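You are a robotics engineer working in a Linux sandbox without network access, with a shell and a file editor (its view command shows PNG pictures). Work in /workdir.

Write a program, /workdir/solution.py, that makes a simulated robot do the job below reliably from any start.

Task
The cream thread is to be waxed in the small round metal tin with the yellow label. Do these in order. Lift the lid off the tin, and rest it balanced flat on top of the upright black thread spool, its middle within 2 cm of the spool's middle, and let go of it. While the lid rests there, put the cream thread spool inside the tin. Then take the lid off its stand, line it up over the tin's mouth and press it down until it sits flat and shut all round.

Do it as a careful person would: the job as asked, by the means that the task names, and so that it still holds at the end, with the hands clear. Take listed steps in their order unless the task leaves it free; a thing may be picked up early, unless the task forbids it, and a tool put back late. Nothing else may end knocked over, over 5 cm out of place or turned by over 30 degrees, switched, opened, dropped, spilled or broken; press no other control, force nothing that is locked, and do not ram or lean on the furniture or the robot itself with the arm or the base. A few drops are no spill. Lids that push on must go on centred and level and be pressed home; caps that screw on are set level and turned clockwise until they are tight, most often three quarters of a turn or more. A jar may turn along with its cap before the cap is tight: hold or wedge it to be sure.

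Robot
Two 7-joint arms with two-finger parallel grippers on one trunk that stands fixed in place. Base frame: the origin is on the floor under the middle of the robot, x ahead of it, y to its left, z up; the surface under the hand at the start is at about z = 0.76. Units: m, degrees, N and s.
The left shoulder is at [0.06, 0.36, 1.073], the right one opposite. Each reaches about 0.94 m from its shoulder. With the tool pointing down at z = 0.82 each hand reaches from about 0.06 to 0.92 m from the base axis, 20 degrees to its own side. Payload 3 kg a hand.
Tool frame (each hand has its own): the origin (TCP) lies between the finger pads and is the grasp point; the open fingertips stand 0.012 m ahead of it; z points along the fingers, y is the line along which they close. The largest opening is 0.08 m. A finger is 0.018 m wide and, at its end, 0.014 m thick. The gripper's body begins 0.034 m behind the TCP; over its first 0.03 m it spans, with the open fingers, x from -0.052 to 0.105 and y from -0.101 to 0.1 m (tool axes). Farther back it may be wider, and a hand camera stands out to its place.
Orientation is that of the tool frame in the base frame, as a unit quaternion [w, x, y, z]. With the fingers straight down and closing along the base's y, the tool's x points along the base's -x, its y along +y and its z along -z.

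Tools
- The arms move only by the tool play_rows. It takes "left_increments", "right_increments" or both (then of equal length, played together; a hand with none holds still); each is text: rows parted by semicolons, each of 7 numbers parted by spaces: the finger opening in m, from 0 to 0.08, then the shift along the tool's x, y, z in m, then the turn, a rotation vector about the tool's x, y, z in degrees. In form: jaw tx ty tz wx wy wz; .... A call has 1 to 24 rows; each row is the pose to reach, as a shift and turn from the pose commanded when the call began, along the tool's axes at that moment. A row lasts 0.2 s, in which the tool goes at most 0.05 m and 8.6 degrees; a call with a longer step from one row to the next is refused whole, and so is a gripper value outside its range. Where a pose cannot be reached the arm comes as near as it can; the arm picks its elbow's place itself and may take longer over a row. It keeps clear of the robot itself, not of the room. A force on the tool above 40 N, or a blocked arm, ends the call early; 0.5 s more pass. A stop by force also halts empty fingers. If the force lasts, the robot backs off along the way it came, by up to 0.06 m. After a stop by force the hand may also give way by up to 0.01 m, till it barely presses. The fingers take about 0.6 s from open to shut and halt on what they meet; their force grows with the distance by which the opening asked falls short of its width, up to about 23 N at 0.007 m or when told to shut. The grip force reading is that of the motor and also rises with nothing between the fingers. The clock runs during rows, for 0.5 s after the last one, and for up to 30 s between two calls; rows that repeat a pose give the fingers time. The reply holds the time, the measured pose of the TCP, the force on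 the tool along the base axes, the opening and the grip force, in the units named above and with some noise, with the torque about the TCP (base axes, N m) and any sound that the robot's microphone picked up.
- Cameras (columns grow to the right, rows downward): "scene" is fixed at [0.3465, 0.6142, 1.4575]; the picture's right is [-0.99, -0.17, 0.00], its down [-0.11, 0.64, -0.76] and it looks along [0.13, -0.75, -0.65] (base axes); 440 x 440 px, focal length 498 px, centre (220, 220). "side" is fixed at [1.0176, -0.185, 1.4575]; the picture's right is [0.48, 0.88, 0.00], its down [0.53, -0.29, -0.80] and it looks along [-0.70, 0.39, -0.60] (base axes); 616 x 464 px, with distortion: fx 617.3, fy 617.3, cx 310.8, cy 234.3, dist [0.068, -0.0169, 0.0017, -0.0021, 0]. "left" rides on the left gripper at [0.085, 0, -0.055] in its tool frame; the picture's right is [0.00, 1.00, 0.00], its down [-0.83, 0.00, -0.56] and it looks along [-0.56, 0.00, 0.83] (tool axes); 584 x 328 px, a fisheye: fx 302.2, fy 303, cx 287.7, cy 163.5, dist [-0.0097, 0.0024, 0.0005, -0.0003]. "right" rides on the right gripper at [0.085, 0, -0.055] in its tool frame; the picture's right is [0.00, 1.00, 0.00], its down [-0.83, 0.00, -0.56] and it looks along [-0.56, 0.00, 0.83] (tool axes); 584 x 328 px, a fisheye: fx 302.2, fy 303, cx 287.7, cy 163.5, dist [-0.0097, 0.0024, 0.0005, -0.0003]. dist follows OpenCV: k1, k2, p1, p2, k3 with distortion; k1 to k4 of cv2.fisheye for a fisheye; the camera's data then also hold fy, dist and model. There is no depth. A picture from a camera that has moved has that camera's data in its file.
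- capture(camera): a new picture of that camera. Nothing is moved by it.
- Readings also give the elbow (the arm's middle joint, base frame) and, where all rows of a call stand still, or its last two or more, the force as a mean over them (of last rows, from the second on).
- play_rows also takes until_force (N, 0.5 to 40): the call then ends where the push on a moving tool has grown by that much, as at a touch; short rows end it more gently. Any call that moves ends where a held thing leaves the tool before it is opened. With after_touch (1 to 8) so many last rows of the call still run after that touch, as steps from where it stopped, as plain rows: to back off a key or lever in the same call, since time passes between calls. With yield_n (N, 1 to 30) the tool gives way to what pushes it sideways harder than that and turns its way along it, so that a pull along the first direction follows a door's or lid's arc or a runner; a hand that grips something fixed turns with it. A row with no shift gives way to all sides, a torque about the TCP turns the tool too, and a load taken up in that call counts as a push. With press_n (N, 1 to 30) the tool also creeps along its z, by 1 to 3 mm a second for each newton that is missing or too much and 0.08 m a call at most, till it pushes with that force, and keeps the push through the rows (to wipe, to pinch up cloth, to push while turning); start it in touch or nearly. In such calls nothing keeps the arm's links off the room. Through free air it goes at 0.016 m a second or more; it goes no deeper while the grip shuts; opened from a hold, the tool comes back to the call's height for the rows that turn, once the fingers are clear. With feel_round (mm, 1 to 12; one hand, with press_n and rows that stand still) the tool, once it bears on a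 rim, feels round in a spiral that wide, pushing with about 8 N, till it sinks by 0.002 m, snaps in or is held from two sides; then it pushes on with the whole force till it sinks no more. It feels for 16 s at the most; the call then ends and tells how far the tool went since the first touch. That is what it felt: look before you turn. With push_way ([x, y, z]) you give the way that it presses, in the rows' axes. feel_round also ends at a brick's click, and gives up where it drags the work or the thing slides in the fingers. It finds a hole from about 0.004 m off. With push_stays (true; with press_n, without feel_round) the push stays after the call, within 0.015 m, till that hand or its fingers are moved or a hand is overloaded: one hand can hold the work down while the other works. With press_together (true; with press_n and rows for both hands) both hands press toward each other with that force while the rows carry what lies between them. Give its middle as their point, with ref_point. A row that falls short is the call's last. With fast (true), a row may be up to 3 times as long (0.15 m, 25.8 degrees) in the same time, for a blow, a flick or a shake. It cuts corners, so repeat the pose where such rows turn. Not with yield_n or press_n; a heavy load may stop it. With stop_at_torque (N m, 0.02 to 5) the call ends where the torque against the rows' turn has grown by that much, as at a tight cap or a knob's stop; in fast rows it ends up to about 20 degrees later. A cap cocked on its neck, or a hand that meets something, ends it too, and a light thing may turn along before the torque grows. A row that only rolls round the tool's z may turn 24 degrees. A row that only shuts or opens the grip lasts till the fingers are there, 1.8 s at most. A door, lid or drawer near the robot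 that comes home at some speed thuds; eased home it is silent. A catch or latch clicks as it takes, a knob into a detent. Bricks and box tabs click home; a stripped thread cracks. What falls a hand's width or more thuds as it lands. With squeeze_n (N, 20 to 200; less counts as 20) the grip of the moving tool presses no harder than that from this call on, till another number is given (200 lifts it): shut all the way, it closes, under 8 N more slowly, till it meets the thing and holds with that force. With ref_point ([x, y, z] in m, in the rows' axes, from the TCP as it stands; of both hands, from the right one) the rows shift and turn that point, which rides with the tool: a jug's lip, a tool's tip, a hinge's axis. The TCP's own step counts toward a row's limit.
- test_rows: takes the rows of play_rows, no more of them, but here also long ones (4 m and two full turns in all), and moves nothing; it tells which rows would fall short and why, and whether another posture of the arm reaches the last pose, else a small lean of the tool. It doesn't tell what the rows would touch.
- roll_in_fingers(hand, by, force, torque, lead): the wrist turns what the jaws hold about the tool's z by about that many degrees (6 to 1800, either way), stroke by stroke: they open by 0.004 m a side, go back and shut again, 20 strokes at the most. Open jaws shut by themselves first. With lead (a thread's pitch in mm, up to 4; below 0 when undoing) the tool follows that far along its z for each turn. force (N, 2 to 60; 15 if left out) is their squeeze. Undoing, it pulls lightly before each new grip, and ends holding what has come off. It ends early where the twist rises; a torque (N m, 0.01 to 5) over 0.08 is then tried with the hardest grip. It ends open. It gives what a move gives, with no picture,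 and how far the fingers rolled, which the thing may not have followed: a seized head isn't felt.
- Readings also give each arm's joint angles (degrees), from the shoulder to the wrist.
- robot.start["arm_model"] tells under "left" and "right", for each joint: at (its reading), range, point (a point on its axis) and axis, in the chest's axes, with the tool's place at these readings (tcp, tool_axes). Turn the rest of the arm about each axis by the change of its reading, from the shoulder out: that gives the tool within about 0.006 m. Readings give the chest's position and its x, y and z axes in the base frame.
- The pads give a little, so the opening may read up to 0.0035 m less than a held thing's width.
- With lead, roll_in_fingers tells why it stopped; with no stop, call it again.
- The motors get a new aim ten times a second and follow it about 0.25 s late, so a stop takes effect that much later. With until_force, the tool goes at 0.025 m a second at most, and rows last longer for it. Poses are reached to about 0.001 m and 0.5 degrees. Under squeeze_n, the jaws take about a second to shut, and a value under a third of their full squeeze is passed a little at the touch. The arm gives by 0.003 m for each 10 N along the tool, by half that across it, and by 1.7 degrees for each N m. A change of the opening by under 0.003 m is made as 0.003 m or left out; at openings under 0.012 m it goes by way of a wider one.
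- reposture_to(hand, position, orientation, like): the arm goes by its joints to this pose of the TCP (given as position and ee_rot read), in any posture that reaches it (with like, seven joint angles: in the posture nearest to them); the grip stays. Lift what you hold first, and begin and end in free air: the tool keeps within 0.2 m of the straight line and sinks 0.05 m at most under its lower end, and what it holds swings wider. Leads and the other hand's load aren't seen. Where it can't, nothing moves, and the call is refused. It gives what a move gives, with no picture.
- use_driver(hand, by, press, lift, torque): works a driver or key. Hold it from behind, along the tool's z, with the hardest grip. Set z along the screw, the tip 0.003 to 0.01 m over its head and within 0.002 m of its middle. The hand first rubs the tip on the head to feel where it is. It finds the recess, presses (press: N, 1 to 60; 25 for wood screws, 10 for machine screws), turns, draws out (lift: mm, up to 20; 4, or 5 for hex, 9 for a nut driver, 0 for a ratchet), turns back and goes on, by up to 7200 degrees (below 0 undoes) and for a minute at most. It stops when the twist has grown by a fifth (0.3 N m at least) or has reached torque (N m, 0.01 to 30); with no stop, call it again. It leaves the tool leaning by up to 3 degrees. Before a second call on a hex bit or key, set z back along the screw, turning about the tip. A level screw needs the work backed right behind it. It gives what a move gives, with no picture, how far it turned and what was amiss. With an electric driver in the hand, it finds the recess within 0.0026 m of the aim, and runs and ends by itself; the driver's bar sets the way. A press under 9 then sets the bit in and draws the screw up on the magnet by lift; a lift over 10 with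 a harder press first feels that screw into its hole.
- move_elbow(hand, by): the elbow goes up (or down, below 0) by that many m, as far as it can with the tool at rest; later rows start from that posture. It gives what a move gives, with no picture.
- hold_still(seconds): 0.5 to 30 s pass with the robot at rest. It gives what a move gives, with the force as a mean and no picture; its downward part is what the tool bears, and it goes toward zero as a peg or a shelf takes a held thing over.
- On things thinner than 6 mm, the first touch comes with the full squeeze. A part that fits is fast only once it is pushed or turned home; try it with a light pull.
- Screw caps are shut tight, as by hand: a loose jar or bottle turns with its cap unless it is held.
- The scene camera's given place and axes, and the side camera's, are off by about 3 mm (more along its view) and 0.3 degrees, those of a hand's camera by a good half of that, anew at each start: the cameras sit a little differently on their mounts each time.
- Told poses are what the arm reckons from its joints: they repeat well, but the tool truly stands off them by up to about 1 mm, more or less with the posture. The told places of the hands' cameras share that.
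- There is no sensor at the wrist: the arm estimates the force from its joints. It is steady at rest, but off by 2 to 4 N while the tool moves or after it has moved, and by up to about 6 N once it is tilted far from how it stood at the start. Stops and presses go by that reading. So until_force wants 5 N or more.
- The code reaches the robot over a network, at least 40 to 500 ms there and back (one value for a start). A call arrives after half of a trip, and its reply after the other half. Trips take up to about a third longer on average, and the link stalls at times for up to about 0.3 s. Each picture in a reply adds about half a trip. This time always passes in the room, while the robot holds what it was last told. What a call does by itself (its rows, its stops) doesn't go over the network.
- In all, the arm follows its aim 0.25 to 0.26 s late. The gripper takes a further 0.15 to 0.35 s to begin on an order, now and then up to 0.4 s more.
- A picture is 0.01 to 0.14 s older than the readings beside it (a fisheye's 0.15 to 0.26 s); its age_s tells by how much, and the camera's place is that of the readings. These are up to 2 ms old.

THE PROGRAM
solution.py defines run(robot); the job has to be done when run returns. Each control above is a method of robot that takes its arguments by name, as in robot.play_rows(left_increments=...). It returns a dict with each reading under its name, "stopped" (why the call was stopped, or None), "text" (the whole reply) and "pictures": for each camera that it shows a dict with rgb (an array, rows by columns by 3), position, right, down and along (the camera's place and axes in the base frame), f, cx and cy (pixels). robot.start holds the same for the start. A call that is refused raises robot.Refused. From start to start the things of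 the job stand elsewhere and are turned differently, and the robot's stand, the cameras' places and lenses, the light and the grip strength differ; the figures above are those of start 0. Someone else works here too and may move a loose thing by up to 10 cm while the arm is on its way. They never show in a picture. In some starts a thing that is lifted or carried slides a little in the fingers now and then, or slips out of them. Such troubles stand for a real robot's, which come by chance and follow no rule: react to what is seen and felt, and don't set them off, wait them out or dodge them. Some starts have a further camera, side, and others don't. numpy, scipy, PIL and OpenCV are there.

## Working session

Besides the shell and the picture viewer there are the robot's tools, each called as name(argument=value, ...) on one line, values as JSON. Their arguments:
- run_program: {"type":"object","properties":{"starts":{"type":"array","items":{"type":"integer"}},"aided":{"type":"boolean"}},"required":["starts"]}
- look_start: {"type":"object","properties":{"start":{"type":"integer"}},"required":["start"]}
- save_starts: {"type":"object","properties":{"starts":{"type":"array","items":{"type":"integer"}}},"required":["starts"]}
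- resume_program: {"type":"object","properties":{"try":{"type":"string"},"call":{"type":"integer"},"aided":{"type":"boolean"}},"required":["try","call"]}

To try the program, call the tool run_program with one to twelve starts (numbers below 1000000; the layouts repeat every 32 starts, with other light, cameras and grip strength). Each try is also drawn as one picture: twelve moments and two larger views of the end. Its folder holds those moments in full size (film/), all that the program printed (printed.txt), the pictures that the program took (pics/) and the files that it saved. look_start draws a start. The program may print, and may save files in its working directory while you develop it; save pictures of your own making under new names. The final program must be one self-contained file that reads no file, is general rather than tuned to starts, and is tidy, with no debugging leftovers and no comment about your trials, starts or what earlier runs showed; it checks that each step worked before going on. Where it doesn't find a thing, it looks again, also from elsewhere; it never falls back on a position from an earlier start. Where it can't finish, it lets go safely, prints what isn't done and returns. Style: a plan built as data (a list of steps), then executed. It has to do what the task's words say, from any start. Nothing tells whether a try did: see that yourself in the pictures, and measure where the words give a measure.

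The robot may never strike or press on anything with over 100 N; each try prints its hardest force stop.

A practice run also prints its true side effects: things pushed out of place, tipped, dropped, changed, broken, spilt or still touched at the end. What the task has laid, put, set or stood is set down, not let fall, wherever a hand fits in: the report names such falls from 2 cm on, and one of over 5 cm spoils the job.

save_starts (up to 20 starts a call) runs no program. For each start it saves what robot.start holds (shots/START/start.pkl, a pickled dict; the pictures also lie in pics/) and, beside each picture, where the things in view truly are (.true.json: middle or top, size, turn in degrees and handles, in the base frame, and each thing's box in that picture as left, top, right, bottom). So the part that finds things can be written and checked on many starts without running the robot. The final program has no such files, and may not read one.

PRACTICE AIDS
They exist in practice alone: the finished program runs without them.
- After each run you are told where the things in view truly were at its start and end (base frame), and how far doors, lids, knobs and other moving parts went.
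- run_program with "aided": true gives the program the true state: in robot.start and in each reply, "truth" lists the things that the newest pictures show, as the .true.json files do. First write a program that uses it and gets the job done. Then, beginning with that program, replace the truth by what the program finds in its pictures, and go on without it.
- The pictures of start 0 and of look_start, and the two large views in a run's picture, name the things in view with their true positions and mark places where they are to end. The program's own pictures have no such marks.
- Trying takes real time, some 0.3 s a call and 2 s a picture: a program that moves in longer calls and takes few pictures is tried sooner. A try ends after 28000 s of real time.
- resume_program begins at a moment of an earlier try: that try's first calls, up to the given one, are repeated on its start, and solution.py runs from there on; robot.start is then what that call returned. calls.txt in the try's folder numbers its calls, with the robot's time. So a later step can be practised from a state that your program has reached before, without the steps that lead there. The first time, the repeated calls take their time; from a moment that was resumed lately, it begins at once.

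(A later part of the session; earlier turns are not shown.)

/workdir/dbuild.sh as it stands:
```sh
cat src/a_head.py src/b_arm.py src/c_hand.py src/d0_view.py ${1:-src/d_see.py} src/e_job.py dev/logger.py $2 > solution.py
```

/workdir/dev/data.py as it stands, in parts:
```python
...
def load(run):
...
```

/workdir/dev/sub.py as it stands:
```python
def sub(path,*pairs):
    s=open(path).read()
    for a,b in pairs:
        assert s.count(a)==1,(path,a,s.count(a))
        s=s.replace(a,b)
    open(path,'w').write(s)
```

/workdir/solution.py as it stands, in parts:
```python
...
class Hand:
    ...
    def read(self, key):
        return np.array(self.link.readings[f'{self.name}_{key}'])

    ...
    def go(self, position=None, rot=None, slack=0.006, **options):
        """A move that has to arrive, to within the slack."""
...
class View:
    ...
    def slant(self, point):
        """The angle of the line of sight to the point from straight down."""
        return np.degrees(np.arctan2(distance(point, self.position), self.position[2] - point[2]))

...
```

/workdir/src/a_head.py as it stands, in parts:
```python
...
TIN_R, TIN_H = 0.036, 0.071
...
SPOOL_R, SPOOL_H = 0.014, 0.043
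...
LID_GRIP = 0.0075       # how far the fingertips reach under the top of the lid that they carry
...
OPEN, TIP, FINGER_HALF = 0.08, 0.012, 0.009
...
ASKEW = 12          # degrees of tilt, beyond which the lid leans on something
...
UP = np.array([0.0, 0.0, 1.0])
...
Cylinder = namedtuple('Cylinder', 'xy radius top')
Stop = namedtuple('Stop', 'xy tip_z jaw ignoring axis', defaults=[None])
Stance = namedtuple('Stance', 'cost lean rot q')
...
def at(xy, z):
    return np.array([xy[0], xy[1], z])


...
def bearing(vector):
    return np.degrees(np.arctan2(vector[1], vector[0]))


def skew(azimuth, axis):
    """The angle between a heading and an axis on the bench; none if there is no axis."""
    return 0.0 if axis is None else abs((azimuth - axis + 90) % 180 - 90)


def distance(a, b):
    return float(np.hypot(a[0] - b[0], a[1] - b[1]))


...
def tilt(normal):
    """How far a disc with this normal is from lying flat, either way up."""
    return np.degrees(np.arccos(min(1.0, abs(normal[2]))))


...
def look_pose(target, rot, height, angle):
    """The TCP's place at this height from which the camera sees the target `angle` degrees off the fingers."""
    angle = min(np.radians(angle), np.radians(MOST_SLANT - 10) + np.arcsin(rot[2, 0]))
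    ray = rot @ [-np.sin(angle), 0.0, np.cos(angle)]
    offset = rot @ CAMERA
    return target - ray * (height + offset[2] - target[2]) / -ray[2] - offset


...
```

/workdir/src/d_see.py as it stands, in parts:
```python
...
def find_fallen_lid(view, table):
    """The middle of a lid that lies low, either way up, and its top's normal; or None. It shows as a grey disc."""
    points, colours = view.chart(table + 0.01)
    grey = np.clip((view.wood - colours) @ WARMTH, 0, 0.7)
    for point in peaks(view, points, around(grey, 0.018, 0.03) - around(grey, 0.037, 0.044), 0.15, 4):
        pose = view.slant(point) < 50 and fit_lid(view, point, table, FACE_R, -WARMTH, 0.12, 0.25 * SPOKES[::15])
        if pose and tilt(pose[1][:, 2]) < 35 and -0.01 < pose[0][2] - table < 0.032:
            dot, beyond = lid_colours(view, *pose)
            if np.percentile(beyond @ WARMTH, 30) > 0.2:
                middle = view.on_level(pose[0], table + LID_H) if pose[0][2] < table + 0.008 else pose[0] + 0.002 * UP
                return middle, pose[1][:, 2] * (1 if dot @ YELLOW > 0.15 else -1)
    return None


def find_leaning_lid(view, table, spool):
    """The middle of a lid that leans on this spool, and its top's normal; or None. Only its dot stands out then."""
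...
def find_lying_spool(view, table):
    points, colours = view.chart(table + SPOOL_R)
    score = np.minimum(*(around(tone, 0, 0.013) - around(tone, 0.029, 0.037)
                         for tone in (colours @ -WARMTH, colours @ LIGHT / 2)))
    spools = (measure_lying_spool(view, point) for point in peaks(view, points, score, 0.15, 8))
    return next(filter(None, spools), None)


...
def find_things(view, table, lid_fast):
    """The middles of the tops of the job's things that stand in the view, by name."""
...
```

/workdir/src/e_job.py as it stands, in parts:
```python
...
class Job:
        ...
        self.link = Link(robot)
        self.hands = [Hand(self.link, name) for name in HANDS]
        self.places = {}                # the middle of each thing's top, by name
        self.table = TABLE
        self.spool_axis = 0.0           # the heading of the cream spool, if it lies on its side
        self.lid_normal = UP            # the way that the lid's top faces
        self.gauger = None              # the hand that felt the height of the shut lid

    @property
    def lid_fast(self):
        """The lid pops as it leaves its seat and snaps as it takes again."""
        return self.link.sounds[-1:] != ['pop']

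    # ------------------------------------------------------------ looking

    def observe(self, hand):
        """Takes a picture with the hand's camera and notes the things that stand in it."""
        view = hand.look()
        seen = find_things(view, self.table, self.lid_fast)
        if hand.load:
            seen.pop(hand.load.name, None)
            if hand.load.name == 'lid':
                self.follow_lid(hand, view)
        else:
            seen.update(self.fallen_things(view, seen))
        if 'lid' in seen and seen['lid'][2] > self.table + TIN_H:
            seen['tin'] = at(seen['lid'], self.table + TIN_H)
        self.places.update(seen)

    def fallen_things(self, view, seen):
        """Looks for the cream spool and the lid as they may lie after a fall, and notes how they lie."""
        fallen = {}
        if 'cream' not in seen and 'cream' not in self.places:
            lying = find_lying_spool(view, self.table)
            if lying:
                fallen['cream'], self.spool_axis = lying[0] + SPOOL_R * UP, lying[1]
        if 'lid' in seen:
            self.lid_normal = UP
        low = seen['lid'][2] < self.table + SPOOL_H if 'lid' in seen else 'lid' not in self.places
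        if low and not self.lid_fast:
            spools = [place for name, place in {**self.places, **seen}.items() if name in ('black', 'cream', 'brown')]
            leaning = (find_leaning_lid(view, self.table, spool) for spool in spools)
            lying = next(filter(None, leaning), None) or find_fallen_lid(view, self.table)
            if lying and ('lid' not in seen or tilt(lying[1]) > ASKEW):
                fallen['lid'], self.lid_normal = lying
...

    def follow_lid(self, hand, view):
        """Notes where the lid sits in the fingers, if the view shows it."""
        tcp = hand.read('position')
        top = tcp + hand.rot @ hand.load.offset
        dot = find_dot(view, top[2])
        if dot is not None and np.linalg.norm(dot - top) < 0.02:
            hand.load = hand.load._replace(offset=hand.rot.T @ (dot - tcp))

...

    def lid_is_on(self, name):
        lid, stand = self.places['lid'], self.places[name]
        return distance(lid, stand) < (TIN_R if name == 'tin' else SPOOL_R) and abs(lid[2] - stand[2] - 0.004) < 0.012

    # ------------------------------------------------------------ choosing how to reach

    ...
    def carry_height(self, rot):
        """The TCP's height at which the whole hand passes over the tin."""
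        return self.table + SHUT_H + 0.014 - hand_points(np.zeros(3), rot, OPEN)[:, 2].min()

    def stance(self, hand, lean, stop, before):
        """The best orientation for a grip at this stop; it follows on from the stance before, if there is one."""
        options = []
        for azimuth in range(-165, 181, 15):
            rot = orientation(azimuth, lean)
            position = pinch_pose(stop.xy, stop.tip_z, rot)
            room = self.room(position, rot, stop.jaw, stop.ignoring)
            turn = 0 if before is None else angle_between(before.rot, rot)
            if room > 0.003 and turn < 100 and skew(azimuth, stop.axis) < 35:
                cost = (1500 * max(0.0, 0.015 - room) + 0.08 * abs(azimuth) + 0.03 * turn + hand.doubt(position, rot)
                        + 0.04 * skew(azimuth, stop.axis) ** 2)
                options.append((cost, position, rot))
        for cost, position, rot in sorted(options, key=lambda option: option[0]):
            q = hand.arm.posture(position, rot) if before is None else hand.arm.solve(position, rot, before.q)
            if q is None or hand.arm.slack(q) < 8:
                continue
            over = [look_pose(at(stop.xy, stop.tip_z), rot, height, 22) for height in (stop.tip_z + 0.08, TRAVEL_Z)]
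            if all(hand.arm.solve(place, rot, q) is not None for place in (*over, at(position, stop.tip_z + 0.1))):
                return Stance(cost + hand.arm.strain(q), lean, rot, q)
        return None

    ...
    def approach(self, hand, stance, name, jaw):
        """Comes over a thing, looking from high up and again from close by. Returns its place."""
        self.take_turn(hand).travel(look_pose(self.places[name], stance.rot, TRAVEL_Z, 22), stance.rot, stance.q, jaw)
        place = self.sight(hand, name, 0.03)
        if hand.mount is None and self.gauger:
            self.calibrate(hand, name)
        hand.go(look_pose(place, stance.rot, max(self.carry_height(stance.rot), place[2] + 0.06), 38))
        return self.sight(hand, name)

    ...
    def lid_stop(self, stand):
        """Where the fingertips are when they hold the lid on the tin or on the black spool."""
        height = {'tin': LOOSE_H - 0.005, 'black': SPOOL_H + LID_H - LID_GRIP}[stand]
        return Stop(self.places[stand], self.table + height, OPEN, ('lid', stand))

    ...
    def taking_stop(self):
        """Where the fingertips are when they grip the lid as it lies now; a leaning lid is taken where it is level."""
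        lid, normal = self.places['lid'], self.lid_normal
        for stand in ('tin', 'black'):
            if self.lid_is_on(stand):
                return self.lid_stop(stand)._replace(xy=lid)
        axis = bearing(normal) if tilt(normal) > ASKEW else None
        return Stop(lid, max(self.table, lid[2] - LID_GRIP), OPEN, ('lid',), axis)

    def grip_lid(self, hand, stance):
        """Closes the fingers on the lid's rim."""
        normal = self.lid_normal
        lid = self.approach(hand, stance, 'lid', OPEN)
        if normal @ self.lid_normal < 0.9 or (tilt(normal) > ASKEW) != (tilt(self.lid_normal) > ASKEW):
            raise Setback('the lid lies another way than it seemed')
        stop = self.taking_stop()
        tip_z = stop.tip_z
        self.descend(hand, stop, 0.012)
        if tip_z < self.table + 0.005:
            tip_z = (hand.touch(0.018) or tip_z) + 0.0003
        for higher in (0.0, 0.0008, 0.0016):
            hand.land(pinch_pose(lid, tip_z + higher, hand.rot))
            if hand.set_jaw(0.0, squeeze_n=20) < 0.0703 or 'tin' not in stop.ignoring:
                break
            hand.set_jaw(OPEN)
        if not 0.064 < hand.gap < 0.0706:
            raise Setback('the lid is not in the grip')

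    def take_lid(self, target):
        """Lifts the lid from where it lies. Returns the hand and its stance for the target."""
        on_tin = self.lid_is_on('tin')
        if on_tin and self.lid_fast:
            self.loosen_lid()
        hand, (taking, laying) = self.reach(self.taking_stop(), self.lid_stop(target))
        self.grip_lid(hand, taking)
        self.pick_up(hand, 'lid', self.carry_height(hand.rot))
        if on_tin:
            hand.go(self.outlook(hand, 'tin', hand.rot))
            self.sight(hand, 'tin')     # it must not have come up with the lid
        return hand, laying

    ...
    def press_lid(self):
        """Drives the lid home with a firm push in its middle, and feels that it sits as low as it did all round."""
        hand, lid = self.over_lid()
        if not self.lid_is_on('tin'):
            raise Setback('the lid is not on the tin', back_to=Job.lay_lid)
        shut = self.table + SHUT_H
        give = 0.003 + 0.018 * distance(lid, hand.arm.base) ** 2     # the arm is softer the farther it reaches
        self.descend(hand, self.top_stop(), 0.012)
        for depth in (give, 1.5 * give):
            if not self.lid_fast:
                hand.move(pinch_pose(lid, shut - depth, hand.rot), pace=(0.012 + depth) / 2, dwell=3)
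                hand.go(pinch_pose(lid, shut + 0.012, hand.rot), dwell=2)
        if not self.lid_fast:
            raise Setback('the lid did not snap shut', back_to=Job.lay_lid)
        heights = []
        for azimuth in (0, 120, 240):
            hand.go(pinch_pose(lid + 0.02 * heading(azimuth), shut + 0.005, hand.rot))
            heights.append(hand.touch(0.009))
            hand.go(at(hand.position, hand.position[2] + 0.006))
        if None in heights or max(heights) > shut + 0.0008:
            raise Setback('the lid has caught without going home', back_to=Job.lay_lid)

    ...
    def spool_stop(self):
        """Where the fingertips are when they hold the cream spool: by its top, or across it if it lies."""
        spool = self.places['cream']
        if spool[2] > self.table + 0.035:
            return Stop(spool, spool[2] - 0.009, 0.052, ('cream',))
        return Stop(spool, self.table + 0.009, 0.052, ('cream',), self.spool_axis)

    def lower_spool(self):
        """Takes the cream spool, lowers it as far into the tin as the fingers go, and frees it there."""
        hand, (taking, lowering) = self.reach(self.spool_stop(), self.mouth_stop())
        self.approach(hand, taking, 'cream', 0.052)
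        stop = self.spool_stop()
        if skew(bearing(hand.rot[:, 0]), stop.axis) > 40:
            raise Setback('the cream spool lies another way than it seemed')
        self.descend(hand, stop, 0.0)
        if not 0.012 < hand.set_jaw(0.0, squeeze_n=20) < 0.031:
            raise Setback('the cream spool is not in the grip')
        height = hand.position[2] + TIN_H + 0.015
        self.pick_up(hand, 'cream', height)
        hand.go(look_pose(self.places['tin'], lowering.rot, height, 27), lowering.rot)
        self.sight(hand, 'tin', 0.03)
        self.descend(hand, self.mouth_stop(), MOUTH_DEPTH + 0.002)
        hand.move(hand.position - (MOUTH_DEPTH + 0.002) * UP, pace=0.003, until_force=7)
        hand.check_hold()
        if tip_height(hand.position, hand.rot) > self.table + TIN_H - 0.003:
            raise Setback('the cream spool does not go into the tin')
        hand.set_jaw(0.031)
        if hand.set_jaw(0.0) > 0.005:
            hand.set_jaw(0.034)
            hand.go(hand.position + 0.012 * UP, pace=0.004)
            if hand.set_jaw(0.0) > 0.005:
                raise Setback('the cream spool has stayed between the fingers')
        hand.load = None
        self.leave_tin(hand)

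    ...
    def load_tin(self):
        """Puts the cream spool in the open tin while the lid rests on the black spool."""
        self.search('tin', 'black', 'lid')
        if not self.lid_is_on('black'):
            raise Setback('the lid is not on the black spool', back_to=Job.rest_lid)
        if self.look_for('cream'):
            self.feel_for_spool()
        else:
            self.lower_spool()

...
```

```bash
cd /workdir && python - <<'E'
exec(open('dev/sub.py').read())
s=open('src/e_job.py').read()
a=s.index("        seen = find_things(view, self.table, self.lid_fast)\n        if hand.load"); b=s.index("    def follow_lid")
s=s[:a]+'''        seen = find_things(view, self.table, self.lid_fast)
        if hand.load:
            seen.pop(hand.load.name, None)
        if 'lid' in seen:
            self.lid_normal = UP
            if seen['lid'][2] > self.table + TIN_H:
                seen['tin'] = at(seen['lid'], self.table + TIN_H)
        self.places.update(seen)
        if hand.load is None:
            self.note_fallen(view, 'lid' in seen)
        elif hand.load.name == 'lid':
            self.follow_lid(hand, view)

    def note_fallen(self, view, dot_seen):
        """Looks for the cream spool and the lid as they may lie after a fall, unless they are known to stand."""
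        spool = 'cream' not in self.places and find_lying_spool(view, self.table)
        if spool:
            self.places['cream'], self.spool_axis = spool[0] + SPOOL_R * UP, spool[1]
        if not self.lid_fast and ('lid' not in self.places or dot_seen and self.lid_stand is None):
            leaning = (find_leaning_lid(view, self.table, self.places[name])
                       for name in ('black', 'cream', 'brown') if name in self.places)
            lid = next(filter(None, leaning), None) or find_fallen_lid(view, self.table)
            if lid and (not dot_seen or tilt(lid[1]) > ASKEW):
                self.places['lid'], self.lid_normal = lid

'''+s[b:]
open('src/e_job.py','w').write(s)
sub('src/e_job.py',
("""    def lid_is_on(self, name):
        lid, stand = self.places['lid'], self.places[name]
        return distance(lid, stand) < (TIN_R if name == 'tin' else SPOOL_R) and abs(lid[2] - stand[2] - 0.004) < 0.012

""",""),
("""    # ------------------------------------------------------------ looking
""","""    @property
    def lid_stand(self):
        \"\"\"The name of what the lid lies flat on, if that is the tin or the black spool.\"\"\"
        for name, radius in (('tin', TIN_R), ('black', SPOOL_R)):
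            if name in self.places and self.lid_normal[2] > 0.9:
                offset = self.places['lid'] - self.places[name]
                if np.hypot(*offset[:2]) < radius and abs(offset[2] - 0.004) < 0.012:
                    return name
        return None

    # ------------------------------------------------------------ looking
"""),
("""        for stand in ('tin', 'black'):
            if self.lid_is_on(stand):
                return self.lid_stop(stand)._replace(xy=lid)
        axis = bearing(normal) if tilt(normal) > ASKEW else None
        return Stop(lid, max(self.table, lid[2] - LID_GRIP), OPEN, ('lid',), axis)
""","""        if self.lid_stand:
            return self.lid_stop(self.lid_stand)._replace(xy=lid)
        uphill = bearing(-normal * normal[2])
        headings = () if tilt(normal) <= ASKEW else (uphill,) if tilt(normal) > 35 else (uphill, uphill + 180)
        return Stop(lid, max(self.table, lid[2] - LID_GRIP), OPEN, ('lid',), headings)
"""),
("        if tip_z < self.table + 0.005:\n","        if not self.lid_stand and not stop.headings:\n"),
("or 'tin' not in stop.ignoring:","or self.lid_stand != 'tin':"),
("on_tin = self.lid_is_on('tin')","on_tin = self.lid_stand == 'tin'"),
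("if not self.lid_is_on('tin'):","if self.lid_stand != 'tin':"),
("if not self.lid_is_on('black'):","if self.lid_stand != 'black':"),
("skew(azimuth, stop.axis) < 35","skew(azimuth, stop.headings) < 35"),
("skew(azimuth, stop.axis) ** 2","skew(azimuth, stop.headings) ** 2"),
("skew(bearing(hand.rot[:, 0]), stop.axis)","skew(bearing(hand.rot[:, 0]), stop.headings)"),
("('cream',), self.spool_axis)","('cream',), (self.spool_axis, self.spool_axis + 180))"),
("""        hand.go(look_pose(place, stance.rot, max(self.carry_height(stance.rot), place[2] + 0.06), 38))
""","""        angle = max(16, 38 - stance.lean) if name == 'lid' and not self.lid_stand else 38
        hand.go(look_pose(place, stance.rot, max(self.carry_height(stance.rot), place[2] + 0.06), angle))
"""))
sub('src/a_head.py',("'xy tip_z jaw ignoring axis', defaults=[None]","'xy tip_z jaw ignoring headings', defaults=[()]"),
('''def skew(azimuth, axis):
    """The angle between a heading and an axis on the bench; none if there is no axis."""
    return 0.0 if axis is None else abs((azimuth - axis + 90) % 180 - 90)
''','''def skew(azimuth, headings):
    """The angle from an azimuth to the nearest of the headings that are wanted, if any are."""
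    return min((abs((azimuth - wanted + 180) % 360 - 180) for wanted in headings), default=0.0)
'''))
sub('src/d_see.py',("view.slant(point) < 50 and","view.slant(point) < 55 and"))
E
grep -n "lid_is_on\|\.axis" src/*.py dev/logger.py dev/inject.py
python dev/mkinject.py "{0:('edge','black','black',.036,90),1:('edge','black','black',.04,180),2:('edge','black','black',.038,0),3:('edge','tin','black',.034,90),5:('edge','black','black',.036,-45),6:('edge','black','tin',.055,45),7:('edge','tin','black',.035,135),8:('edge','tin','black',.034,-45),10:('edge','tin','tin',.05,0),11:('edge','black','tin',.063,90),12:('edge','black','black',.037,-90),4:('edge','tin','black',.036,-135)}" >/dev/null && sh dbuild.sh src/d_see.py /tmp/inject.py; python -m pyflakes solution.py 2>/dev/null | head
```

```text
(no output)
```

run_program(starts=[0,1,2,3,4,5,6,7,8,42,11,12], aided=true)

```text
start 0: the program ran to its end; ended at 364 s after 283 calls; force stops 0; side effects: none; picture: runs/038_start0/film.png
truly, at the start (base frame, m): small wax polish tin middle [0.462, 0.019, 0.795], turned -79.0 degrees; lid middle [0.462, 0.019, 0.833], turned -79.0 degrees; thread spool middle [0.451, 0.139, 0.781], turned 149.0 degrees; thread spool middle [0.457, -0.058, 0.781], turned -164.0 degrees; vice jaw middle [0.62, -0.318, 0.815], slid to 0.0 (shut 0.0, open 0.012); vice screw middle [0.62, -0.397, 0.812], turned to 0.0 degrees (shut 0.0, open 1440.0); sanding disc middle [0.832, -0.25, 0.835], turned to 0.0 degrees (shut 0.0, open 360.0); barred wing feather middle [0.669, 0.336, 0.764], turned -21.0 degrees; waste quill stub middle [0.586, -0.178, 0.766], turned -81.0 degrees; wooden stirring stick middle [0.695, -0.215, 0.761], turned -98.0 degrees; tin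 scrap dish middle [0.58, -0.17, 0.772], turned -90.0 degrees; white goose feather middle [0.68, 0.154, 0.77], turned -1.0 degrees; waste quill stub middle [0.598, -0.162, 0.766], turned -69.0 degrees; waste quill stub middle [0.562, -0.178, 0.766], turned -105.0 degrees; waste quill stub middle [0.574, -0.162, 0.766], turned -93.0 degrees; speckled pheasant feather middle [0.691, 0.347, 0.763], turned -11.0 degrees
truly, at the end (base frame, m): small wax polish tin middle [0.461, 0.016, 0.795], turned -79.0 degrees; lid middle [0.461, 0.016, 0.833], turned -94.0 degrees; thread spool middle [0.451, 0.139, 0.781], turned 149.0 degrees; thread spool middle [0.461, 0.016, 0.785], turned -80.0 degrees; thread spool middle [0.39, 0.35, 0.781], turned -90.0 degrees; vice screw middle [0.62, -0.397, 0.812], turned to 0.0 degrees (shut 0.0, open 1440.0); dark grey feather middle [0.582, 0.44, 0.763], turned 65.0 degrees; thick quill rail middle [0.631, 0.485, 0.762], turned -112.0 degrees; vice jaw middle [0.62, -0.318, 0.815], slid to 0.0 (shut 0.0, open 0.012); small spotted feather middle [0.66, 0.475, 0.763], turned 6.0 degrees; pencil middle [0.625, 0.725, 0.764], turned 3.0 degrees; straight long quill middle [0.68, 0.452, 0.763], turned 2.0 degrees; pointed clear quill tube middle [0.69, 0.518, 0.762], turned -92.0 degrees
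truly, parts that move: vice jaw slides from 0 (shut) to 12 (open) mm: 0 at the start, 0 to 0 on the way, 0 at the end; vice screw turns from 0 (shut) to 1440 (open) degrees: 0 at the start, 0 to 0 on the way, 0 at the end; sanding disc turns from 0 (shut) to 360 (open) degrees: 0 at the start, 0 to 0 on the way, 0 at the end

start 1: the program ran to its end; ended at 379 s after 248 calls; force stops 0; side effects: none; picture: runs/038_start1/film.png
truly, at the start (base frame, m): small wax polish tin middle [0.38, -0.211, 0.795], turned -99.0 degrees; lid middle [0.38, -0.211, 0.833], turned -99.0 degrees; thread spool middle [0.357, 0.024, 0.781], turned 55.0 degrees; thread spool middle [0.45, -0.117, 0.781], turned 77.0 degrees; vice screw middle [0.57, -0.497, 0.812], turned to 0.0 degrees (shut 0.0, open 1440.0); vice jaw middle [0.57, -0.418, 0.815], slid to 0.0 (shut 0.0, open 0.012); thread spool middle [0.34, 0.25, 0.781], turned -90.0 degrees; white soaking dish middle [0.545, -0.13, 0.78], turned -90.0 degrees; long feather tray middle [0.63, 0.015, 0.77], turned -90.0 degrees; barred tail feather middle [0.634, 0.013, 0.77], turned 0.0 degrees; white goose feather middle [0.63, 0.054, 0.77], turned -1.0 degrees; black-tipped feather middle [0.638, -0.026, 0.769], turned 1.0 degrees; barred wing feather middle [0.619, 0.236, 0.764], turned -21.0 degrees
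truly, at the end (base frame, m): small wax polish tin middle [0.381, -0.213, 0.795], turned -99.0 degrees; lid middle [0.381, -0.213, 0.833], turned -107.0 degrees; thread spool middle [0.356, 0.024, 0.781], turned 55.0 degrees; thread spool middle [0.38, -0.214, 0.785], turned 77.0 degrees; vice screw middle [0.57, -0.497, 0.812], turned to 0.0 degrees (shut 0.0, open 1440.0); vice jaw middle [0.57, -0.418, 0.815], slid to 0.0 (shut 0.0, open 0.012); pencil middle [0.575, 0.625, 0.764], turned 3.0 degrees; dark grey feather middle [0.532, 0.34, 0.763], turned 65.0 degrees; plywood gluing jig middle [0.545, 0.735, 0.765], turned -90.0 degrees; thick quill rail middle [0.581, 0.385, 0.762], turned -112.0 degrees; thread spool middle [0.34, 0.25, 0.781], turned -90.0 degrees; waste quill stub middle [0.512, -0.278, 0.766], turned -105.0 degrees; small spotted feather middle [0.61, 0.375, 0.763], turned 6.0 degrees; waste quill stub middle [0.536, -0.278, 0.766], turned -81.0 degrees; tin scrap dish middle [0.53, -0.27, 0.772], turned -90.0 degrees; curved long quill middle [0.65, 0.391, 0.762], turned -4.0 degrees
truly, parts that move: vice screw turns from 0 (shut) to 1440 (open) degrees: 0 at the start, 0 to 0 on the way, 0 at the end; vice jaw slides from 0 (shut) to 12 (open) mm: 0 at the start, 0 to 0 on the way, 0 at the end

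start 2: the program ran to its end; ended at 374 s after 281 calls; force stops 0; side effects: scrap was pushed out of place; picture: runs/038_start2/film.png
truly, at the start (base frame, m): small wax polish tin middle [0.277, -0.112, 0.795], turned -89.0 degrees; lid middle [0.277, -0.112, 0.833], turned -89.0 degrees; thread spool middle [0.451, 0.163, 0.781], turned 136.0 degrees; thread spool middle [0.382, -0.312, 0.781], turned 102.0 degrees; white goose feather middle [0.63, 0.054, 0.77], turned -1.0 degrees; vice jaw middle [0.57, -0.418, 0.815], slid to 0.0 (shut 0.0, open 0.012); barred tail feather middle [0.634, 0.013, 0.77], turned 0.0 degrees; long feather tray middle [0.63, 0.015, 0.77], turned -90.0 degrees; barred wing feather middle [0.619, 0.236, 0.764], turned -21.0 degrees; black-tipped feather middle [0.638, -0.026, 0.769], turned 1.0 degrees; vice screw middle [0.57, -0.497, 0.812], turned to 0.0 degrees (shut 0.0, open 1440.0); speckled pheasant feather middle [0.641, 0.247, 0.763], turned -11.0 degrees; small pointed feather middle [0.707, 0.229, 0.761], turned -127.0 degrees; tan downy feather middle [0.645, 0.262, 0.764], turned -12.0 degrees; small mottled feather middle [0.69, 0.252, 0.76], turned 26.0 degrees; grey goose feather middle [0.677, 0.261, 0.762], turned 39.0 degrees
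truly, at the end (base frame, m): small wax polish tin middle [0.277, -0.113, 0.795], turned -88.0 degrees; lid middle [0.277, -0.113, 0.833], turned -130.0 degrees; thread spool middle [0.448, 0.163, 0.781], turned 136.0 degrees; thread spool middle [0.276, -0.112, 0.785], turned 57.0 degrees; vice screw middle [0.57, -0.497, 0.812], turned to 0.0 degrees (shut 0.0, open 1440.0); vice jaw middle [0.57, -0.418, 0.815], slid to 0.0 (shut 0.0, open 0.012); dark grey feather middle [0.532, 0.34, 0.763], turned 65.0 degrees; thick quill rail middle [0.581, 0.385, 0.762], turned -112.0 degrees; thread spool middle [0.34, 0.25, 0.781], turned -90.0 degrees; small spotted feather middle [0.61, 0.375, 0.763], turned 6.0 degrees; tin scrap dish middle [0.53, -0.27, 0.772], turned -90.0 degrees; curved long quill middle [0.65, 0.391, 0.762], turned -4.0 degrees; straight long quill middle [0.63, 0.352, 0.763], turned 2.0 degrees
truly, parts that move: vice jaw slides from 0 (shut) to 12 (open) mm: 0 at the start, 0 to 0 on the way, 0 at the end; vice screw turns from 0 (shut) to 1440 (open) degrees: 0 at the start, 0 to 0 on the way, 0 at the end; sanding disc turns from 0 (shut) to 360 (open) degrees: 0 at the start, 0 to 0 on the way, 0 at the end

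start 3: the program ran to its end; ended at 296 s after 237 calls; force stops 0; side effects: none; picture: runs/038_start3/film.png
truly, at the start (base frame, m): small wax polish tin middle [0.373, -0.031, 0.795], turned 86.0 degrees; lid middle [0.373, -0.031, 0.833], turned 86.0 degrees; thread spool middle [0.489, 0.133, 0.781], turned -133.0 degrees; thread spool middle [0.468, -0.15, 0.781], turned 6.0 degrees; barred wing feather middle [0.669, 0.286, 0.764], turned -21.0 degrees; speckled pheasant feather middle [0.691, 0.297, 0.763], turned -11.0 degrees; tan downy feather middle [0.696, 0.312, 0.764], turned -12.0 degrees; grey goose feather middle [0.727, 0.311, 0.762], turned 39.0 degrees; white goose feather middle [0.68, 0.104, 0.77], turned -1.0 degrees; small pointed feather middle [0.758, 0.279, 0.761], turned -127.0 degrees; small mottled feather middle [0.74, 0.302, 0.76], turned 26.0 degrees; grey down feather middle [0.747, 0.322, 0.764], turned -51.0 degrees; small rust feather middle [0.759, 0.299, 0.76], turned -41.0 degrees; vice jaw middle [0.62, -0.368, 0.815], slid to 0.0 (shut 0.0, open 0.012); short quill rail middle [0.707, 0.38, 0.762], turned -92.0 degrees; barred tail feather middle [0.684, 0.063, 0.77], turned 0.0 degrees
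truly, at the end (base frame, m): small wax polish tin middle [0.373, -0.031, 0.795], turned 86.0 degrees; lid middle [0.373, -0.031, 0.833], turned 83.0 degrees; thread spool middle [0.49, 0.13, 0.781], turned -133.0 degrees; thread spool middle [0.373, -0.036, 0.785], turned 6.0 degrees; vice screw middle [0.62, -0.447, 0.812], turned to 0.0 degrees (shut 0.0, open 1440.0); thread spool middle [0.39, 0.3, 0.781], turned -90.0 degrees; vice jaw middle [0.62, -0.368, 0.815], slid to 0.0 (shut 0.0, open 0.012); dark grey feather middle [0.583, 0.39, 0.763], turned 65.0 degrees; thick quill rail middle [0.631, 0.435, 0.762], turned -112.0 degrees; pencil middle [0.625, 0.675, 0.764], turned 3.0 degrees; small spotted feather middle [0.66, 0.425, 0.763], turned 6.0 degrees
truly, parts that move: vice jaw slides from 0 (shut) to 12 (open) mm: 0 at the start, 0 to 0 on the way, 0 at the end; vice screw turns from 0 (shut) to 1440 (open) degrees: 0 at the start, 0 to 0 on the way, 0 at the end

start 4: the program ran to its end; ended at 438 s after 328 calls; force stops 0; side effects: none; picture: runs/038_start4/film.png
truly, at the start (base frame, m): small wax polish tin middle [0.44, 0.01, 0.795], turned -179.0 degrees; lid middle [0.44, 0.01, 0.833], turned -179.0 degrees; thread spool middle [0.654, 0.167, 0.781], turned -104.0 degrees; thread spool middle [0.562, -0.132, 0.781], turned -9.0 degrees; thread spool middle [0.54, 0.3, 0.781], turned -90.0 degrees; dark grey feather middle [0.733, 0.39, 0.763], turned 65.0 degrees; barred wing feather middle [0.819, 0.286, 0.764], turned -21.0 degrees; tin scrap dish middle [0.73, -0.22, 0.772], turned -90.0 degrees; white soaking dish middle [0.745, -0.08, 0.78], turned -90.0 degrees; tan downy feather middle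 [0.846, 0.312, 0.764], turned -12.0 degrees; speckled pheasant feather middle [0.841, 0.297, 0.763], turned -11.0 degrees; thick quill rail middle [0.781, 0.435, 0.762], turned -112.0 degrees; straight long quill middle [0.83, 0.402, 0.763], turned 2.0 degrees; grey goose feather middle [0.877, 0.311, 0.762], turned 39.0 degrees; small spotted feather middle [0.81, 0.425, 0.763], turned 6.0 degrees; short quill rail middle [0.857, 0.38, 0.762], turned -92.0 degrees
truly, at the end (base frame, m): small wax polish tin middle [0.441, 0.013, 0.795], turned -180.0 degrees; lid middle [0.441, 0.013, 0.833], turned -109.0 degrees; thread spool middle [0.654, 0.167, 0.781], turned -104.0 degrees; thread spool middle [0.441, 0.013, 0.785], turned -8.0 degrees; thread spool middle [0.54, 0.3, 0.781], turned -90.0 degrees
truly, parts that move: vice jaw slides from 0 (shut) to 12 (open) mm: 0 at the start, 0 to 0 on the way, 0 at the end; vice screw turns from 0 (shut) to 1440 (open) degrees: 0 at the start, 0 to 0 on the way, 0 at the end

start 5: the program ran to its end; ended at 267 s after 198 calls; force stops 0; side effects: none; picture: runs/038_start5/film.png
truly, at the start (base frame, m): small wax polish tin middle [0.419, -0.105, 0.795], turned -47.0 degrees; lid middle [0.419, -0.105, 0.833], turned -47.0 degrees; thread spool middle [0.368, 0.053, 0.781], turned -98.0 degrees; thread spool middle [0.409, -0.239, 0.781], turned -76.0 degrees; vice jaw middle [0.57, -0.418, 0.815], slid to 0.0 (shut 0.0, open 0.012); barred wing feather middle [0.619, 0.236, 0.764], turned -21.0 degrees; white goose feather middle [0.63, 0.054, 0.77], turned -1.0 degrees; vice screw middle [0.57, -0.497, 0.812], turned to 0.0 degrees (shut 0.0, open 1440.0); speckled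 pheasant feather middle [0.641, 0.247, 0.763], turned -11.0 degrees; waste quill stub middle [0.512, -0.278, 0.766], turned -105.0 degrees; tan downy feather middle [0.645, 0.262, 0.764], turned -12.0 degrees; tin scrap dish middle [0.53, -0.27, 0.772], turned -90.0 degrees; waste quill stub middle [0.536, -0.278, 0.766], turned -81.0 degrees; waste quill stub middle [0.524, -0.262, 0.766], turned -93.0 degrees; grey goose feather middle [0.677, 0.261, 0.762], turned 39.0 degrees; barred tail feather middle [0.634, 0.013, 0.77], turned 0.0 degrees
truly, at the end (base frame, m): small wax polish tin middle [0.419, -0.104, 0.795], turned -47.0 degrees; lid middle [0.366, 0.053, 0.805], turned 3.0 degrees; thread spool middle [0.367, 0.055, 0.781], turned -98.0 degrees; thread spool middle [0.409, -0.239, 0.781], turned -76.0 degrees; vice screw middle [0.57, -0.497, 0.812], turned to 0.0 degrees (shut 0.0, open 1440.0); vice jaw middle [0.57, -0.418, 0.815], slid to 0.0 (shut 0.0, open 0.012); pencil middle [0.575, 0.625, 0.764], turned 3.0 degrees; dark grey feather middle [0.532, 0.34, 0.763], turned 65.0 degrees; plywood gluing jig middle [0.545, 0.735, 0.765], turned -90.0 degrees; thick quill rail middle [0.581, 0.385, 0.762], turned -112.0 degrees; thread spool middle [0.34, 0.25, 0.781], turned -90.0 degrees; small spotted feather middle [0.61, 0.375, 0.763], turned 6.0 degrees; waste quill stub middle [0.536, -0.278, 0.766], turned -81.0 degrees; tin scrap dish middle [0.53, -0.27, 0.772], turned -90.0 degrees; curved long quill middle [0.65, 0.391, 0.762], turned -4.0 degrees; straight long quill middle [0.63, 0.352, 0.763], turned 2.0 degrees
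truly, parts that move: vice jaw slides from 0 (shut) to 12 (open) mm: 0 at the start, 0 to 0 on the way, 0 at the end; vice screw turns from 0 (shut) to 1440 (open) degrees: 0 at the start, 0 to 0 on the way, 0 at the end

start 6: the program ran to its end; ended at 473 s after 354 calls; force stops 0; side effects: none; picture: runs/038_start6/film.png
truly, at the start (base frame, m): small wax polish tin middle [0.412, 0.071, 0.795], turned -17.0 degrees; lid middle [0.412, 0.071, 0.833], turned -17.0 degrees; thread spool middle [0.372, 0.26, 0.781], turned -115.0 degrees; thread spool middle [0.36, -0.078, 0.781], turned 108.0 degrees; barred wing feather middle [0.619, 0.336, 0.764], turned -21.0 degrees; tan downy feather middle [0.646, 0.362, 0.764], turned -12.0 degrees; speckled pheasant feather middle [0.641, 0.347, 0.763], turned -11.0 degrees; grey goose feather middle [0.677, 0.361, 0.762], turned 39.0 degrees; straight long quill middle [0.63, 0.452, 0.763], turned 2.0 degrees; dark grey feather middle [0.533, 0.44, 0.763], turned 65.0 degrees; short quill rail middle [0.657, 0.43, 0.762], turned -92.0 degrees; grey down feather middle [0.697, 0.373, 0.764], turned -51.0 degrees; small mottled feather middle [0.69, 0.352, 0.76], turned 26.0 degrees; tiny grey feather middle [0.687, 0.326, 0.76], turned 52.0 degrees; small spotted feather middle [0.61, 0.475, 0.763], turned 6.0 degrees; thick quill rail middle [0.581, 0.485, 0.762], turned -112.0 degrees
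truly, at the end (base frame, m): small wax polish tin middle [0.412, 0.074, 0.795], turned -17.0 degrees; lid middle [0.412, 0.074, 0.833], turned 79.0 degrees; thread spool middle [0.372, 0.26, 0.781], turned -115.0 degrees; thread spool middle [0.412, 0.074, 0.785], turned 107.0 degrees; thread spool middle [0.34, 0.35, 0.781], turned -90.0 degrees; vice screw middle [0.57, -0.397, 0.812], turned to 0.0 degrees (shut 0.0, open 1440.0); dark grey feather middle [0.533, 0.44, 0.763], turned 65.0 degrees; thick quill rail middle [0.581, 0.485, 0.762], turned -112.0 degrees; vice jaw middle [0.57, -0.318, 0.815], slid to 0.0 (shut 0.0, open 0.012); small spotted feather middle [0.61, 0.475, 0.763], turned 6.0 degrees; straight long quill middle [0.63, 0.452, 0.763], turned 2.0 degrees; pointed clear quill tube middle [0.64, 0.518, 0.762], turned -92.0 degrees; pencil middle [0.575, 0.725, 0.764], turned 3.0 degrees; curved long quill middle [0.65, 0.491, 0.762], turned -4.0 degrees; short quill rail middle [0.657, 0.43, 0.762], turned -92.0 degrees; tan downy feather middle [0.646, 0.362, 0.764], turned -12.0 degrees
truly, parts that move: vice screw turns from 0 (shut) to 1440 (open) degrees: 0 at the start, 0 to 0 on the way, 0 at the end; vice jaw slides from 0 (shut) to 12 (open) mm: 0 at the start, 0 to 0 on the way, 0 at the end; sanding disc turns from 0 (shut) to 360 (open) degrees: 0 at the start, 0 to 0 on the way, 0 at the end

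start 7: the program ran to its end; ended at 490 s after 314 calls; force stops 0; side effects: none; picture: runs/038_start7/film.png
truly, at the start (base frame, m): small wax polish tin middle [0.437, -0.074, 0.795], turned -6.0 degrees; lid middle [0.437, -0.074, 0.833], turned -6.0 degrees; thread spool middle [0.413, 0.157, 0.781], turned -46.0 degrees; thread spool middle [0.388, -0.264, 0.781], turned 2.0 degrees; vice jaw middle [0.57, -0.368, 0.815], slid to 0.0 (shut 0.0, open 0.012); vice screw middle [0.57, -0.447, 0.812], turned to 0.0 degrees (shut 0.0, open 1440.0); sanding disc middle [0.782, -0.3, 0.835], turned to 0.0 degrees (shut 0.0, open 360.0); wooden stirring stick middle [0.645, -0.265, 0.761], turned -98.0 degrees; waste quill stub middle [0.536, -0.228, 0.766], turned -81.0 degrees; tin scrap dish middle [0.53, -0.22, 0.772], turned -90.0 degrees; waste quill stub middle [0.548, -0.212, 0.766], turned -69.0 degrees; waste quill stub middle [0.512, -0.228, 0.766], turned -105.0 degrees; waste quill stub middle [0.524, -0.212, 0.766], turned -93.0 degrees; sanding block middle [0.655, -0.16, 0.776], turned -80.0 degrees; white goose feather middle [0.63, 0.104, 0.77], turned -1.0 degrees; barred wing feather middle [0.619, 0.286, 0.764], turned -21.0 degrees
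truly, at the end (base frame, m): small wax polish tin middle [0.438, -0.074, 0.795], turned -6.0 degrees; lid middle [0.314, 0.217, 0.762], turned 135.0 degrees; thread spool middle [0.413, 0.157, 0.781], turned -46.0 degrees; thread spool middle [0.438, -0.074, 0.785], turned 4.0 degrees; vice screw middle [0.57, -0.447, 0.812], turned to 0.0 degrees (shut 0.0, open 1440.0); vice jaw middle [0.57, -0.368, 0.815], slid to 0.0 (shut 0.0, open 0.012); dark grey feather middle [0.533, 0.39, 0.763], turned 65.0 degrees; thread spool middle [0.34, 0.3, 0.781], turned -90.0 degrees; thick quill rail middle [0.581, 0.435, 0.762], turned -112.0 degrees; pencil middle [0.575, 0.675, 0.764], turned 3.0 degrees; small spotted feather middle [0.61, 0.425, 0.763], turned 6.0 degrees; pointed clear quill tube middle [0.64, 0.468, 0.762], turned -92.0 degrees; straight long quill middle [0.63, 0.402, 0.763], turned 2.0 degrees; curved long quill middle [0.65, 0.441, 0.762], turned -4.0 degrees; plywood gluing jig middle [0.545, 0.785, 0.765], turned -90.0 degrees; thin clear quill tube middle [0.642, 0.399, 0.761], turned -54.0 degrees
truly, parts that move: vice jaw slides from 0 (shut) to 12 (open) mm: 0 at the start, 0 to 0 on the way, 0 at the end; vice screw turns from 0 (shut) to 1440 (open) degrees: 0 at the start, 0 to 0 on the way, 0 at the end; sanding disc turns from 0 (shut) to 360 (open) degrees: 0 at the start, 0 to 0 on the way, 0 at the end

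start 8: the program ran to its end; ended at 344 s after 254 calls; force stops 0; side effects: none; picture: runs/038_start8/film.png
truly, at the start (base frame, m): small wax polish tin middle [0.36, -0.011, 0.795], turned -163.0 degrees; lid middle [0.36, -0.011, 0.833], turned -163.0 degrees; thread spool middle [0.428, 0.218, 0.781], turned -17.0 degrees; thread spool middle [0.466, -0.179, 0.781], turned 106.0 degrees; vice jaw middle [0.62, -0.368, 0.815], slid to 0.0 (shut 0.0, open 0.012); white goose feather middle [0.68, 0.104, 0.77], turned -1.0 degrees; barred wing feather middle [0.669, 0.286, 0.764], turned -21.0 degrees; tin scrap dish middle [0.58, -0.22, 0.772], turned -90.0 degrees; waste quill stub middle [0.586, -0.228, 0.766], turned -81.0 degrees; waste quill stub middle [0.574, -0.212, 0.766], turned -93.0 degrees; waste quill stub middle [0.598, -0.212, 0.766], turned -69.0 degrees; waste quill stub middle [0.562, -0.228, 0.766], turned -105.0 degrees; barred tail feather middle [0.684, 0.063, 0.77], turned 0.0 degrees; long feather tray middle [0.68, 0.065, 0.77], turned -90.0 degrees; speckled pheasant feather middle [0.691, 0.297, 0.763], turned -11.0 degrees; tan downy feather middle [0.696, 0.312, 0.764], turned -12.0 degrees
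truly, at the end (base frame, m): small wax polish tin middle [0.36, -0.012, 0.795], turned -163.0 degrees; lid middle [0.36, -0.012, 0.833], turned -129.0 degrees; thread spool middle [0.427, 0.219, 0.781], turned -17.0 degrees; thread spool middle [0.361, -0.012, 0.785], turned 105.0 degrees; vice screw middle [0.62, -0.447, 0.812], turned to 0.0 degrees (shut 0.0, open 1440.0); thread spool middle [0.39, 0.3, 0.781], turned -90.0 degrees; vice jaw middle [0.62, -0.368, 0.815], slid to 0.0 (shut 0.0, open 0.012); dark grey feather middle [0.583, 0.39, 0.763], turned 65.0 degrees; thick quill rail middle [0.631, 0.435, 0.762], turned -112.0 degrees; pencil middle [0.625, 0.675, 0.764], turned 3.0 degrees; small spotted feather middle [0.66, 0.425, 0.763], turned 6.0 degrees
truly, parts that move: vice jaw slides from 0 (shut) to 12 (open) mm: 0 at the start, 0 to 0 on the way, 0 at the end; vice screw turns from 0 (shut) to 1440 (open) degrees: 0 at the start, 0 to 0 on the way, 0 at the end

start 42: the program ran to its end; ended at 459 s after 280 calls; force stops 0; side effects: none; picture: runs/038_start42/film.png
truly, at the start (base frame, m): small wax polish tin middle [0.309, -0.057, 0.795], turned -169.0 degrees; lid middle [0.309, -0.057, 0.833], turned -169.0 degrees; thread spool middle [0.357, 0.161, 0.781], turned 100.0 degrees; thread spool middle [0.397, -0.01, 0.781], turned 45.0 degrees; barred wing feather middle [0.619, 0.236, 0.764], turned -21.0 degrees; vice jaw middle [0.57, -0.418, 0.815], slid to 0.0 (shut 0.0, open 0.012); tan downy feather middle [0.645, 0.262, 0.764], turned -12.0 degrees; speckled pheasant feather middle [0.641, 0.247, 0.763], turned -11.0 degrees; tin scrap dish middle [0.53, -0.27, 0.772], turned -90.0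 degrees; waste quill stub middle [0.512, -0.278, 0.766], turned -105.0 degrees; waste quill stub middle [0.524, -0.262, 0.766], turned -93.0 degrees; waste quill stub middle [0.536, -0.278, 0.766], turned -81.0 degrees; waste quill stub middle [0.548, -0.262, 0.766], turned -69.0 degrees; grey goose feather middle [0.677, 0.261, 0.762], turned 39.0 degrees; tiny grey feather middle [0.687, 0.226, 0.76], turned 52.0 degrees; white goose feather middle [0.63, 0.054, 0.77], turned -1.0 degrees
truly, at the end (base frame, m): small wax polish tin middle [0.309, -0.059, 0.795], turned -169.0 degrees; lid middle [0.309, -0.059, 0.833], turned 79.0 degrees; thread spool middle [0.357, 0.161, 0.781], turned 100.0 degrees; thread spool middle [0.309, -0.06, 0.785], turned 45.0 degrees; vice screw middle [0.57, -0.497, 0.812], turned to 0.0 degrees (shut 0.0, open 1440.0); vice jaw middle [0.57, -0.418, 0.815], slid to 0.0 (shut 0.0, open 0.012); dark grey feather middle [0.532, 0.34, 0.763], turned 65.0 degrees; thick quill rail middle [0.581, 0.385, 0.762], turned -112.0 degrees; thread spool middle [0.34, 0.25, 0.781], turned -90.0 degrees; small spotted feather middle [0.61, 0.375, 0.763], turned 6.0 degrees; tin scrap dish middle [0.53, -0.27, 0.772], turned -90.0 degrees; curved long quill middle [0.65, 0.391, 0.762], turned -4.0 degrees; straight long quill middle [0.63, 0.352, 0.763], turned 2.0 degrees
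truly, parts that move: vice jaw slides from 0 (shut) to 12 (open) mm: 0 at the start, 0 to 0 on the way, 0 at the end; vice screw turns from 0 (shut) to 1440 (open) degrees: 0 at the start, 0 to 0 on the way, 0 at the end

start 11: the program ran to its end; ended at 393 s after 271 calls; force stops 0; side effects: none; picture: runs/038_start11/film.png
truly, at the start (base frame, m): small wax polish tin middle [0.367, -0.051, 0.795], turned 26.0 degrees; lid middle [0.367, -0.051, 0.833], turned 26.0 degrees; thread spool middle [0.436, 0.161, 0.781], turned -132.0 degrees; thread spool middle [0.373, -0.181, 0.781], turned -119.0 degrees; vice jaw middle [0.57, -0.418, 0.815], slid to 0.0 (shut 0.0, open 0.012); tin scrap dish middle [0.53, -0.27, 0.772], turned -90.0 degrees; waste quill stub middle [0.536, -0.278, 0.766], turned -81.0 degrees; waste quill stub middle [0.512, -0.278, 0.766], turned -105.0 degrees; waste quill stub middle [0.524, -0.262, 0.766], turned -93.0 degrees; waste quill stub middle [0.548, -0.262, 0.766], turned -69.0 degrees; vice screw middle [0.57, -0.497, 0.812], turned to 0.0 degrees (shut 0.0, open 1440.0); wooden stirring stick middle [0.645, -0.315, 0.761], turned -98.0 degrees; sanding block middle [0.655, -0.21, 0.776], turned -80.0 degrees; sanding disc middle [0.782, -0.35, 0.835], turned to 0.0 degrees (shut 0.0, open 360.0); white soaking dish middle [0.545, -0.13, 0.78], turned -90.0 degrees; barred wing feather middle [0.619, 0.236, 0.764], turned -21.0 degrees
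truly, at the end (base frame, m): small wax polish tin middle [0.367, -0.05, 0.795], turned 25.0 degrees; lid middle [0.367, -0.05, 0.833], turned 44.0 degrees; thread spool middle [0.436, 0.161, 0.781], turned -132.0 degrees; thread spool middle [0.367, -0.05, 0.785], turned -119.0 degrees; vice screw middle [0.57, -0.497, 0.812], turned to 0.0 degrees (shut 0.0, open 1440.0); vice jaw middle [0.57, -0.418, 0.815], slid to 0.0 (shut 0.0, open 0.012); dark grey feather middle [0.532, 0.34, 0.763], turned 65.0 degrees; thick quill rail middle [0.581, 0.385, 0.762], turned -112.0 degrees; thread spool middle [0.34, 0.25, 0.781], turned -90.0 degrees; waste quill stub middle [0.512, -0.278, 0.766], turned -105.0 degrees; small spotted feather middle [0.61, 0.375, 0.763], turned 6.0 degrees; tin scrap dish middle [0.53, -0.27, 0.772], turned -90.0 degrees; curved long quill middle [0.65, 0.391, 0.762], turned -4.0 degrees; straight long quill middle [0.63, 0.352, 0.763], turned 2.0 degrees
truly, parts that move: vice jaw slides from 0 (shut) to 12 (open) mm: 0 at the start, 0 to 0 on the way, 0 at the end; vice screw turns from 0 (shut) to 1440 (open) degrees: 0 at the start, 0 to 0 on the way, 0 at the end; sanding disc turns from 0 (shut) to 360 (open) degrees: 0 at the start, 0 to 0 on the way, 0 at the end

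start 12: the program ran to its end; ended at 389 s after 284 calls; force stops 0; side effects: none; picture: runs/038_start12/film.png
truly, at the start (base frame, m): small wax polish tin middle [0.292, 0.008, 0.795], turned 70.0 degrees; lid middle [0.292, 0.008, 0.833], turned 70.0 degrees; thread spool middle [0.497, 0.14, 0.781], turned 160.0 degrees; thread spool middle [0.441, 0.039, 0.781], turned -150.0 degrees; vice jaw middle [0.62, -0.318, 0.815], slid to 0.0 (shut 0.0, open 0.012); sanding disc middle [0.832, -0.25, 0.835], turned to 0.0 degrees (shut 0.0, open 360.0); wooden stirring stick middle [0.695, -0.215, 0.761], turned -98.0 degrees; waste quill stub middle [0.598, -0.162, 0.766], turned -69.0 degrees; waste quill stub middle [0.586, -0.178, 0.766], turned -81.0 degrees; tin scrap dish middle [0.58, -0.17, 0.772], turned -90.0 degrees; sanding block middle [0.705, -0.11, 0.776], turned -80.0 degrees; waste quill stub middle [0.574, -0.162, 0.766], turned -93.0 degrees; waste quill stub middle [0.562, -0.178, 0.766], turned -105.0 degrees; vice screw middle [0.62, -0.397, 0.812], turned to 0.0 degrees (shut 0.0, open 1440.0); thread spool middle [0.39, 0.35, 0.781], turned -90.0 degrees; white soaking dish middle [0.595, -0.03, 0.78], turned -90.0 degrees
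truly, at the end (base frame, m): small wax polish tin middle [0.293, 0.01, 0.795], turned 70.0 degrees; lid middle [0.293, 0.01, 0.833], turned 34.0 degrees; thread spool middle [0.497, 0.141, 0.781], turned 160.0 degrees; thread spool middle [0.292, 0.009, 0.785], turned -151.0 degrees; thread spool middle [0.39, 0.35, 0.781], turned -90.0 degrees; dark grey feather middle [0.583, 0.44, 0.763], turned 65.0 degrees; vice screw middle [0.62, -0.397, 0.812], turned to 0.0 degrees (shut 0.0, open 1440.0); thick quill rail middle [0.631, 0.485, 0.762], turned -112.0 degrees; vice jaw middle [0.62, -0.318, 0.815], slid to 0.0 (shut 0.0, open 0.012); small spotted feather middle [0.66, 0.475, 0.763], turned 6.0 degrees; pencil middle [0.625, 0.725, 0.764], turned 3.0 degrees; straight long quill middle [0.68, 0.452, 0.763], turned 2.0 degrees; pointed clear quill tube middle [0.69, 0.518, 0.762], turned -92.0 degrees
truly, parts that move: vice jaw slides from 0 (shut) to 12 (open) mm: 0 at the start, 0 to 0 on the way, 0 at the end; sanding disc turns from 0 (shut) to 360 (open) degrees: 0 at the start, 0 to 0 on the way, 0 at the end; vice screw turns from 0 (shut) to 1440 (open) degrees: 0 at the start, 0 to 0 on the way, 0 at the end
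```

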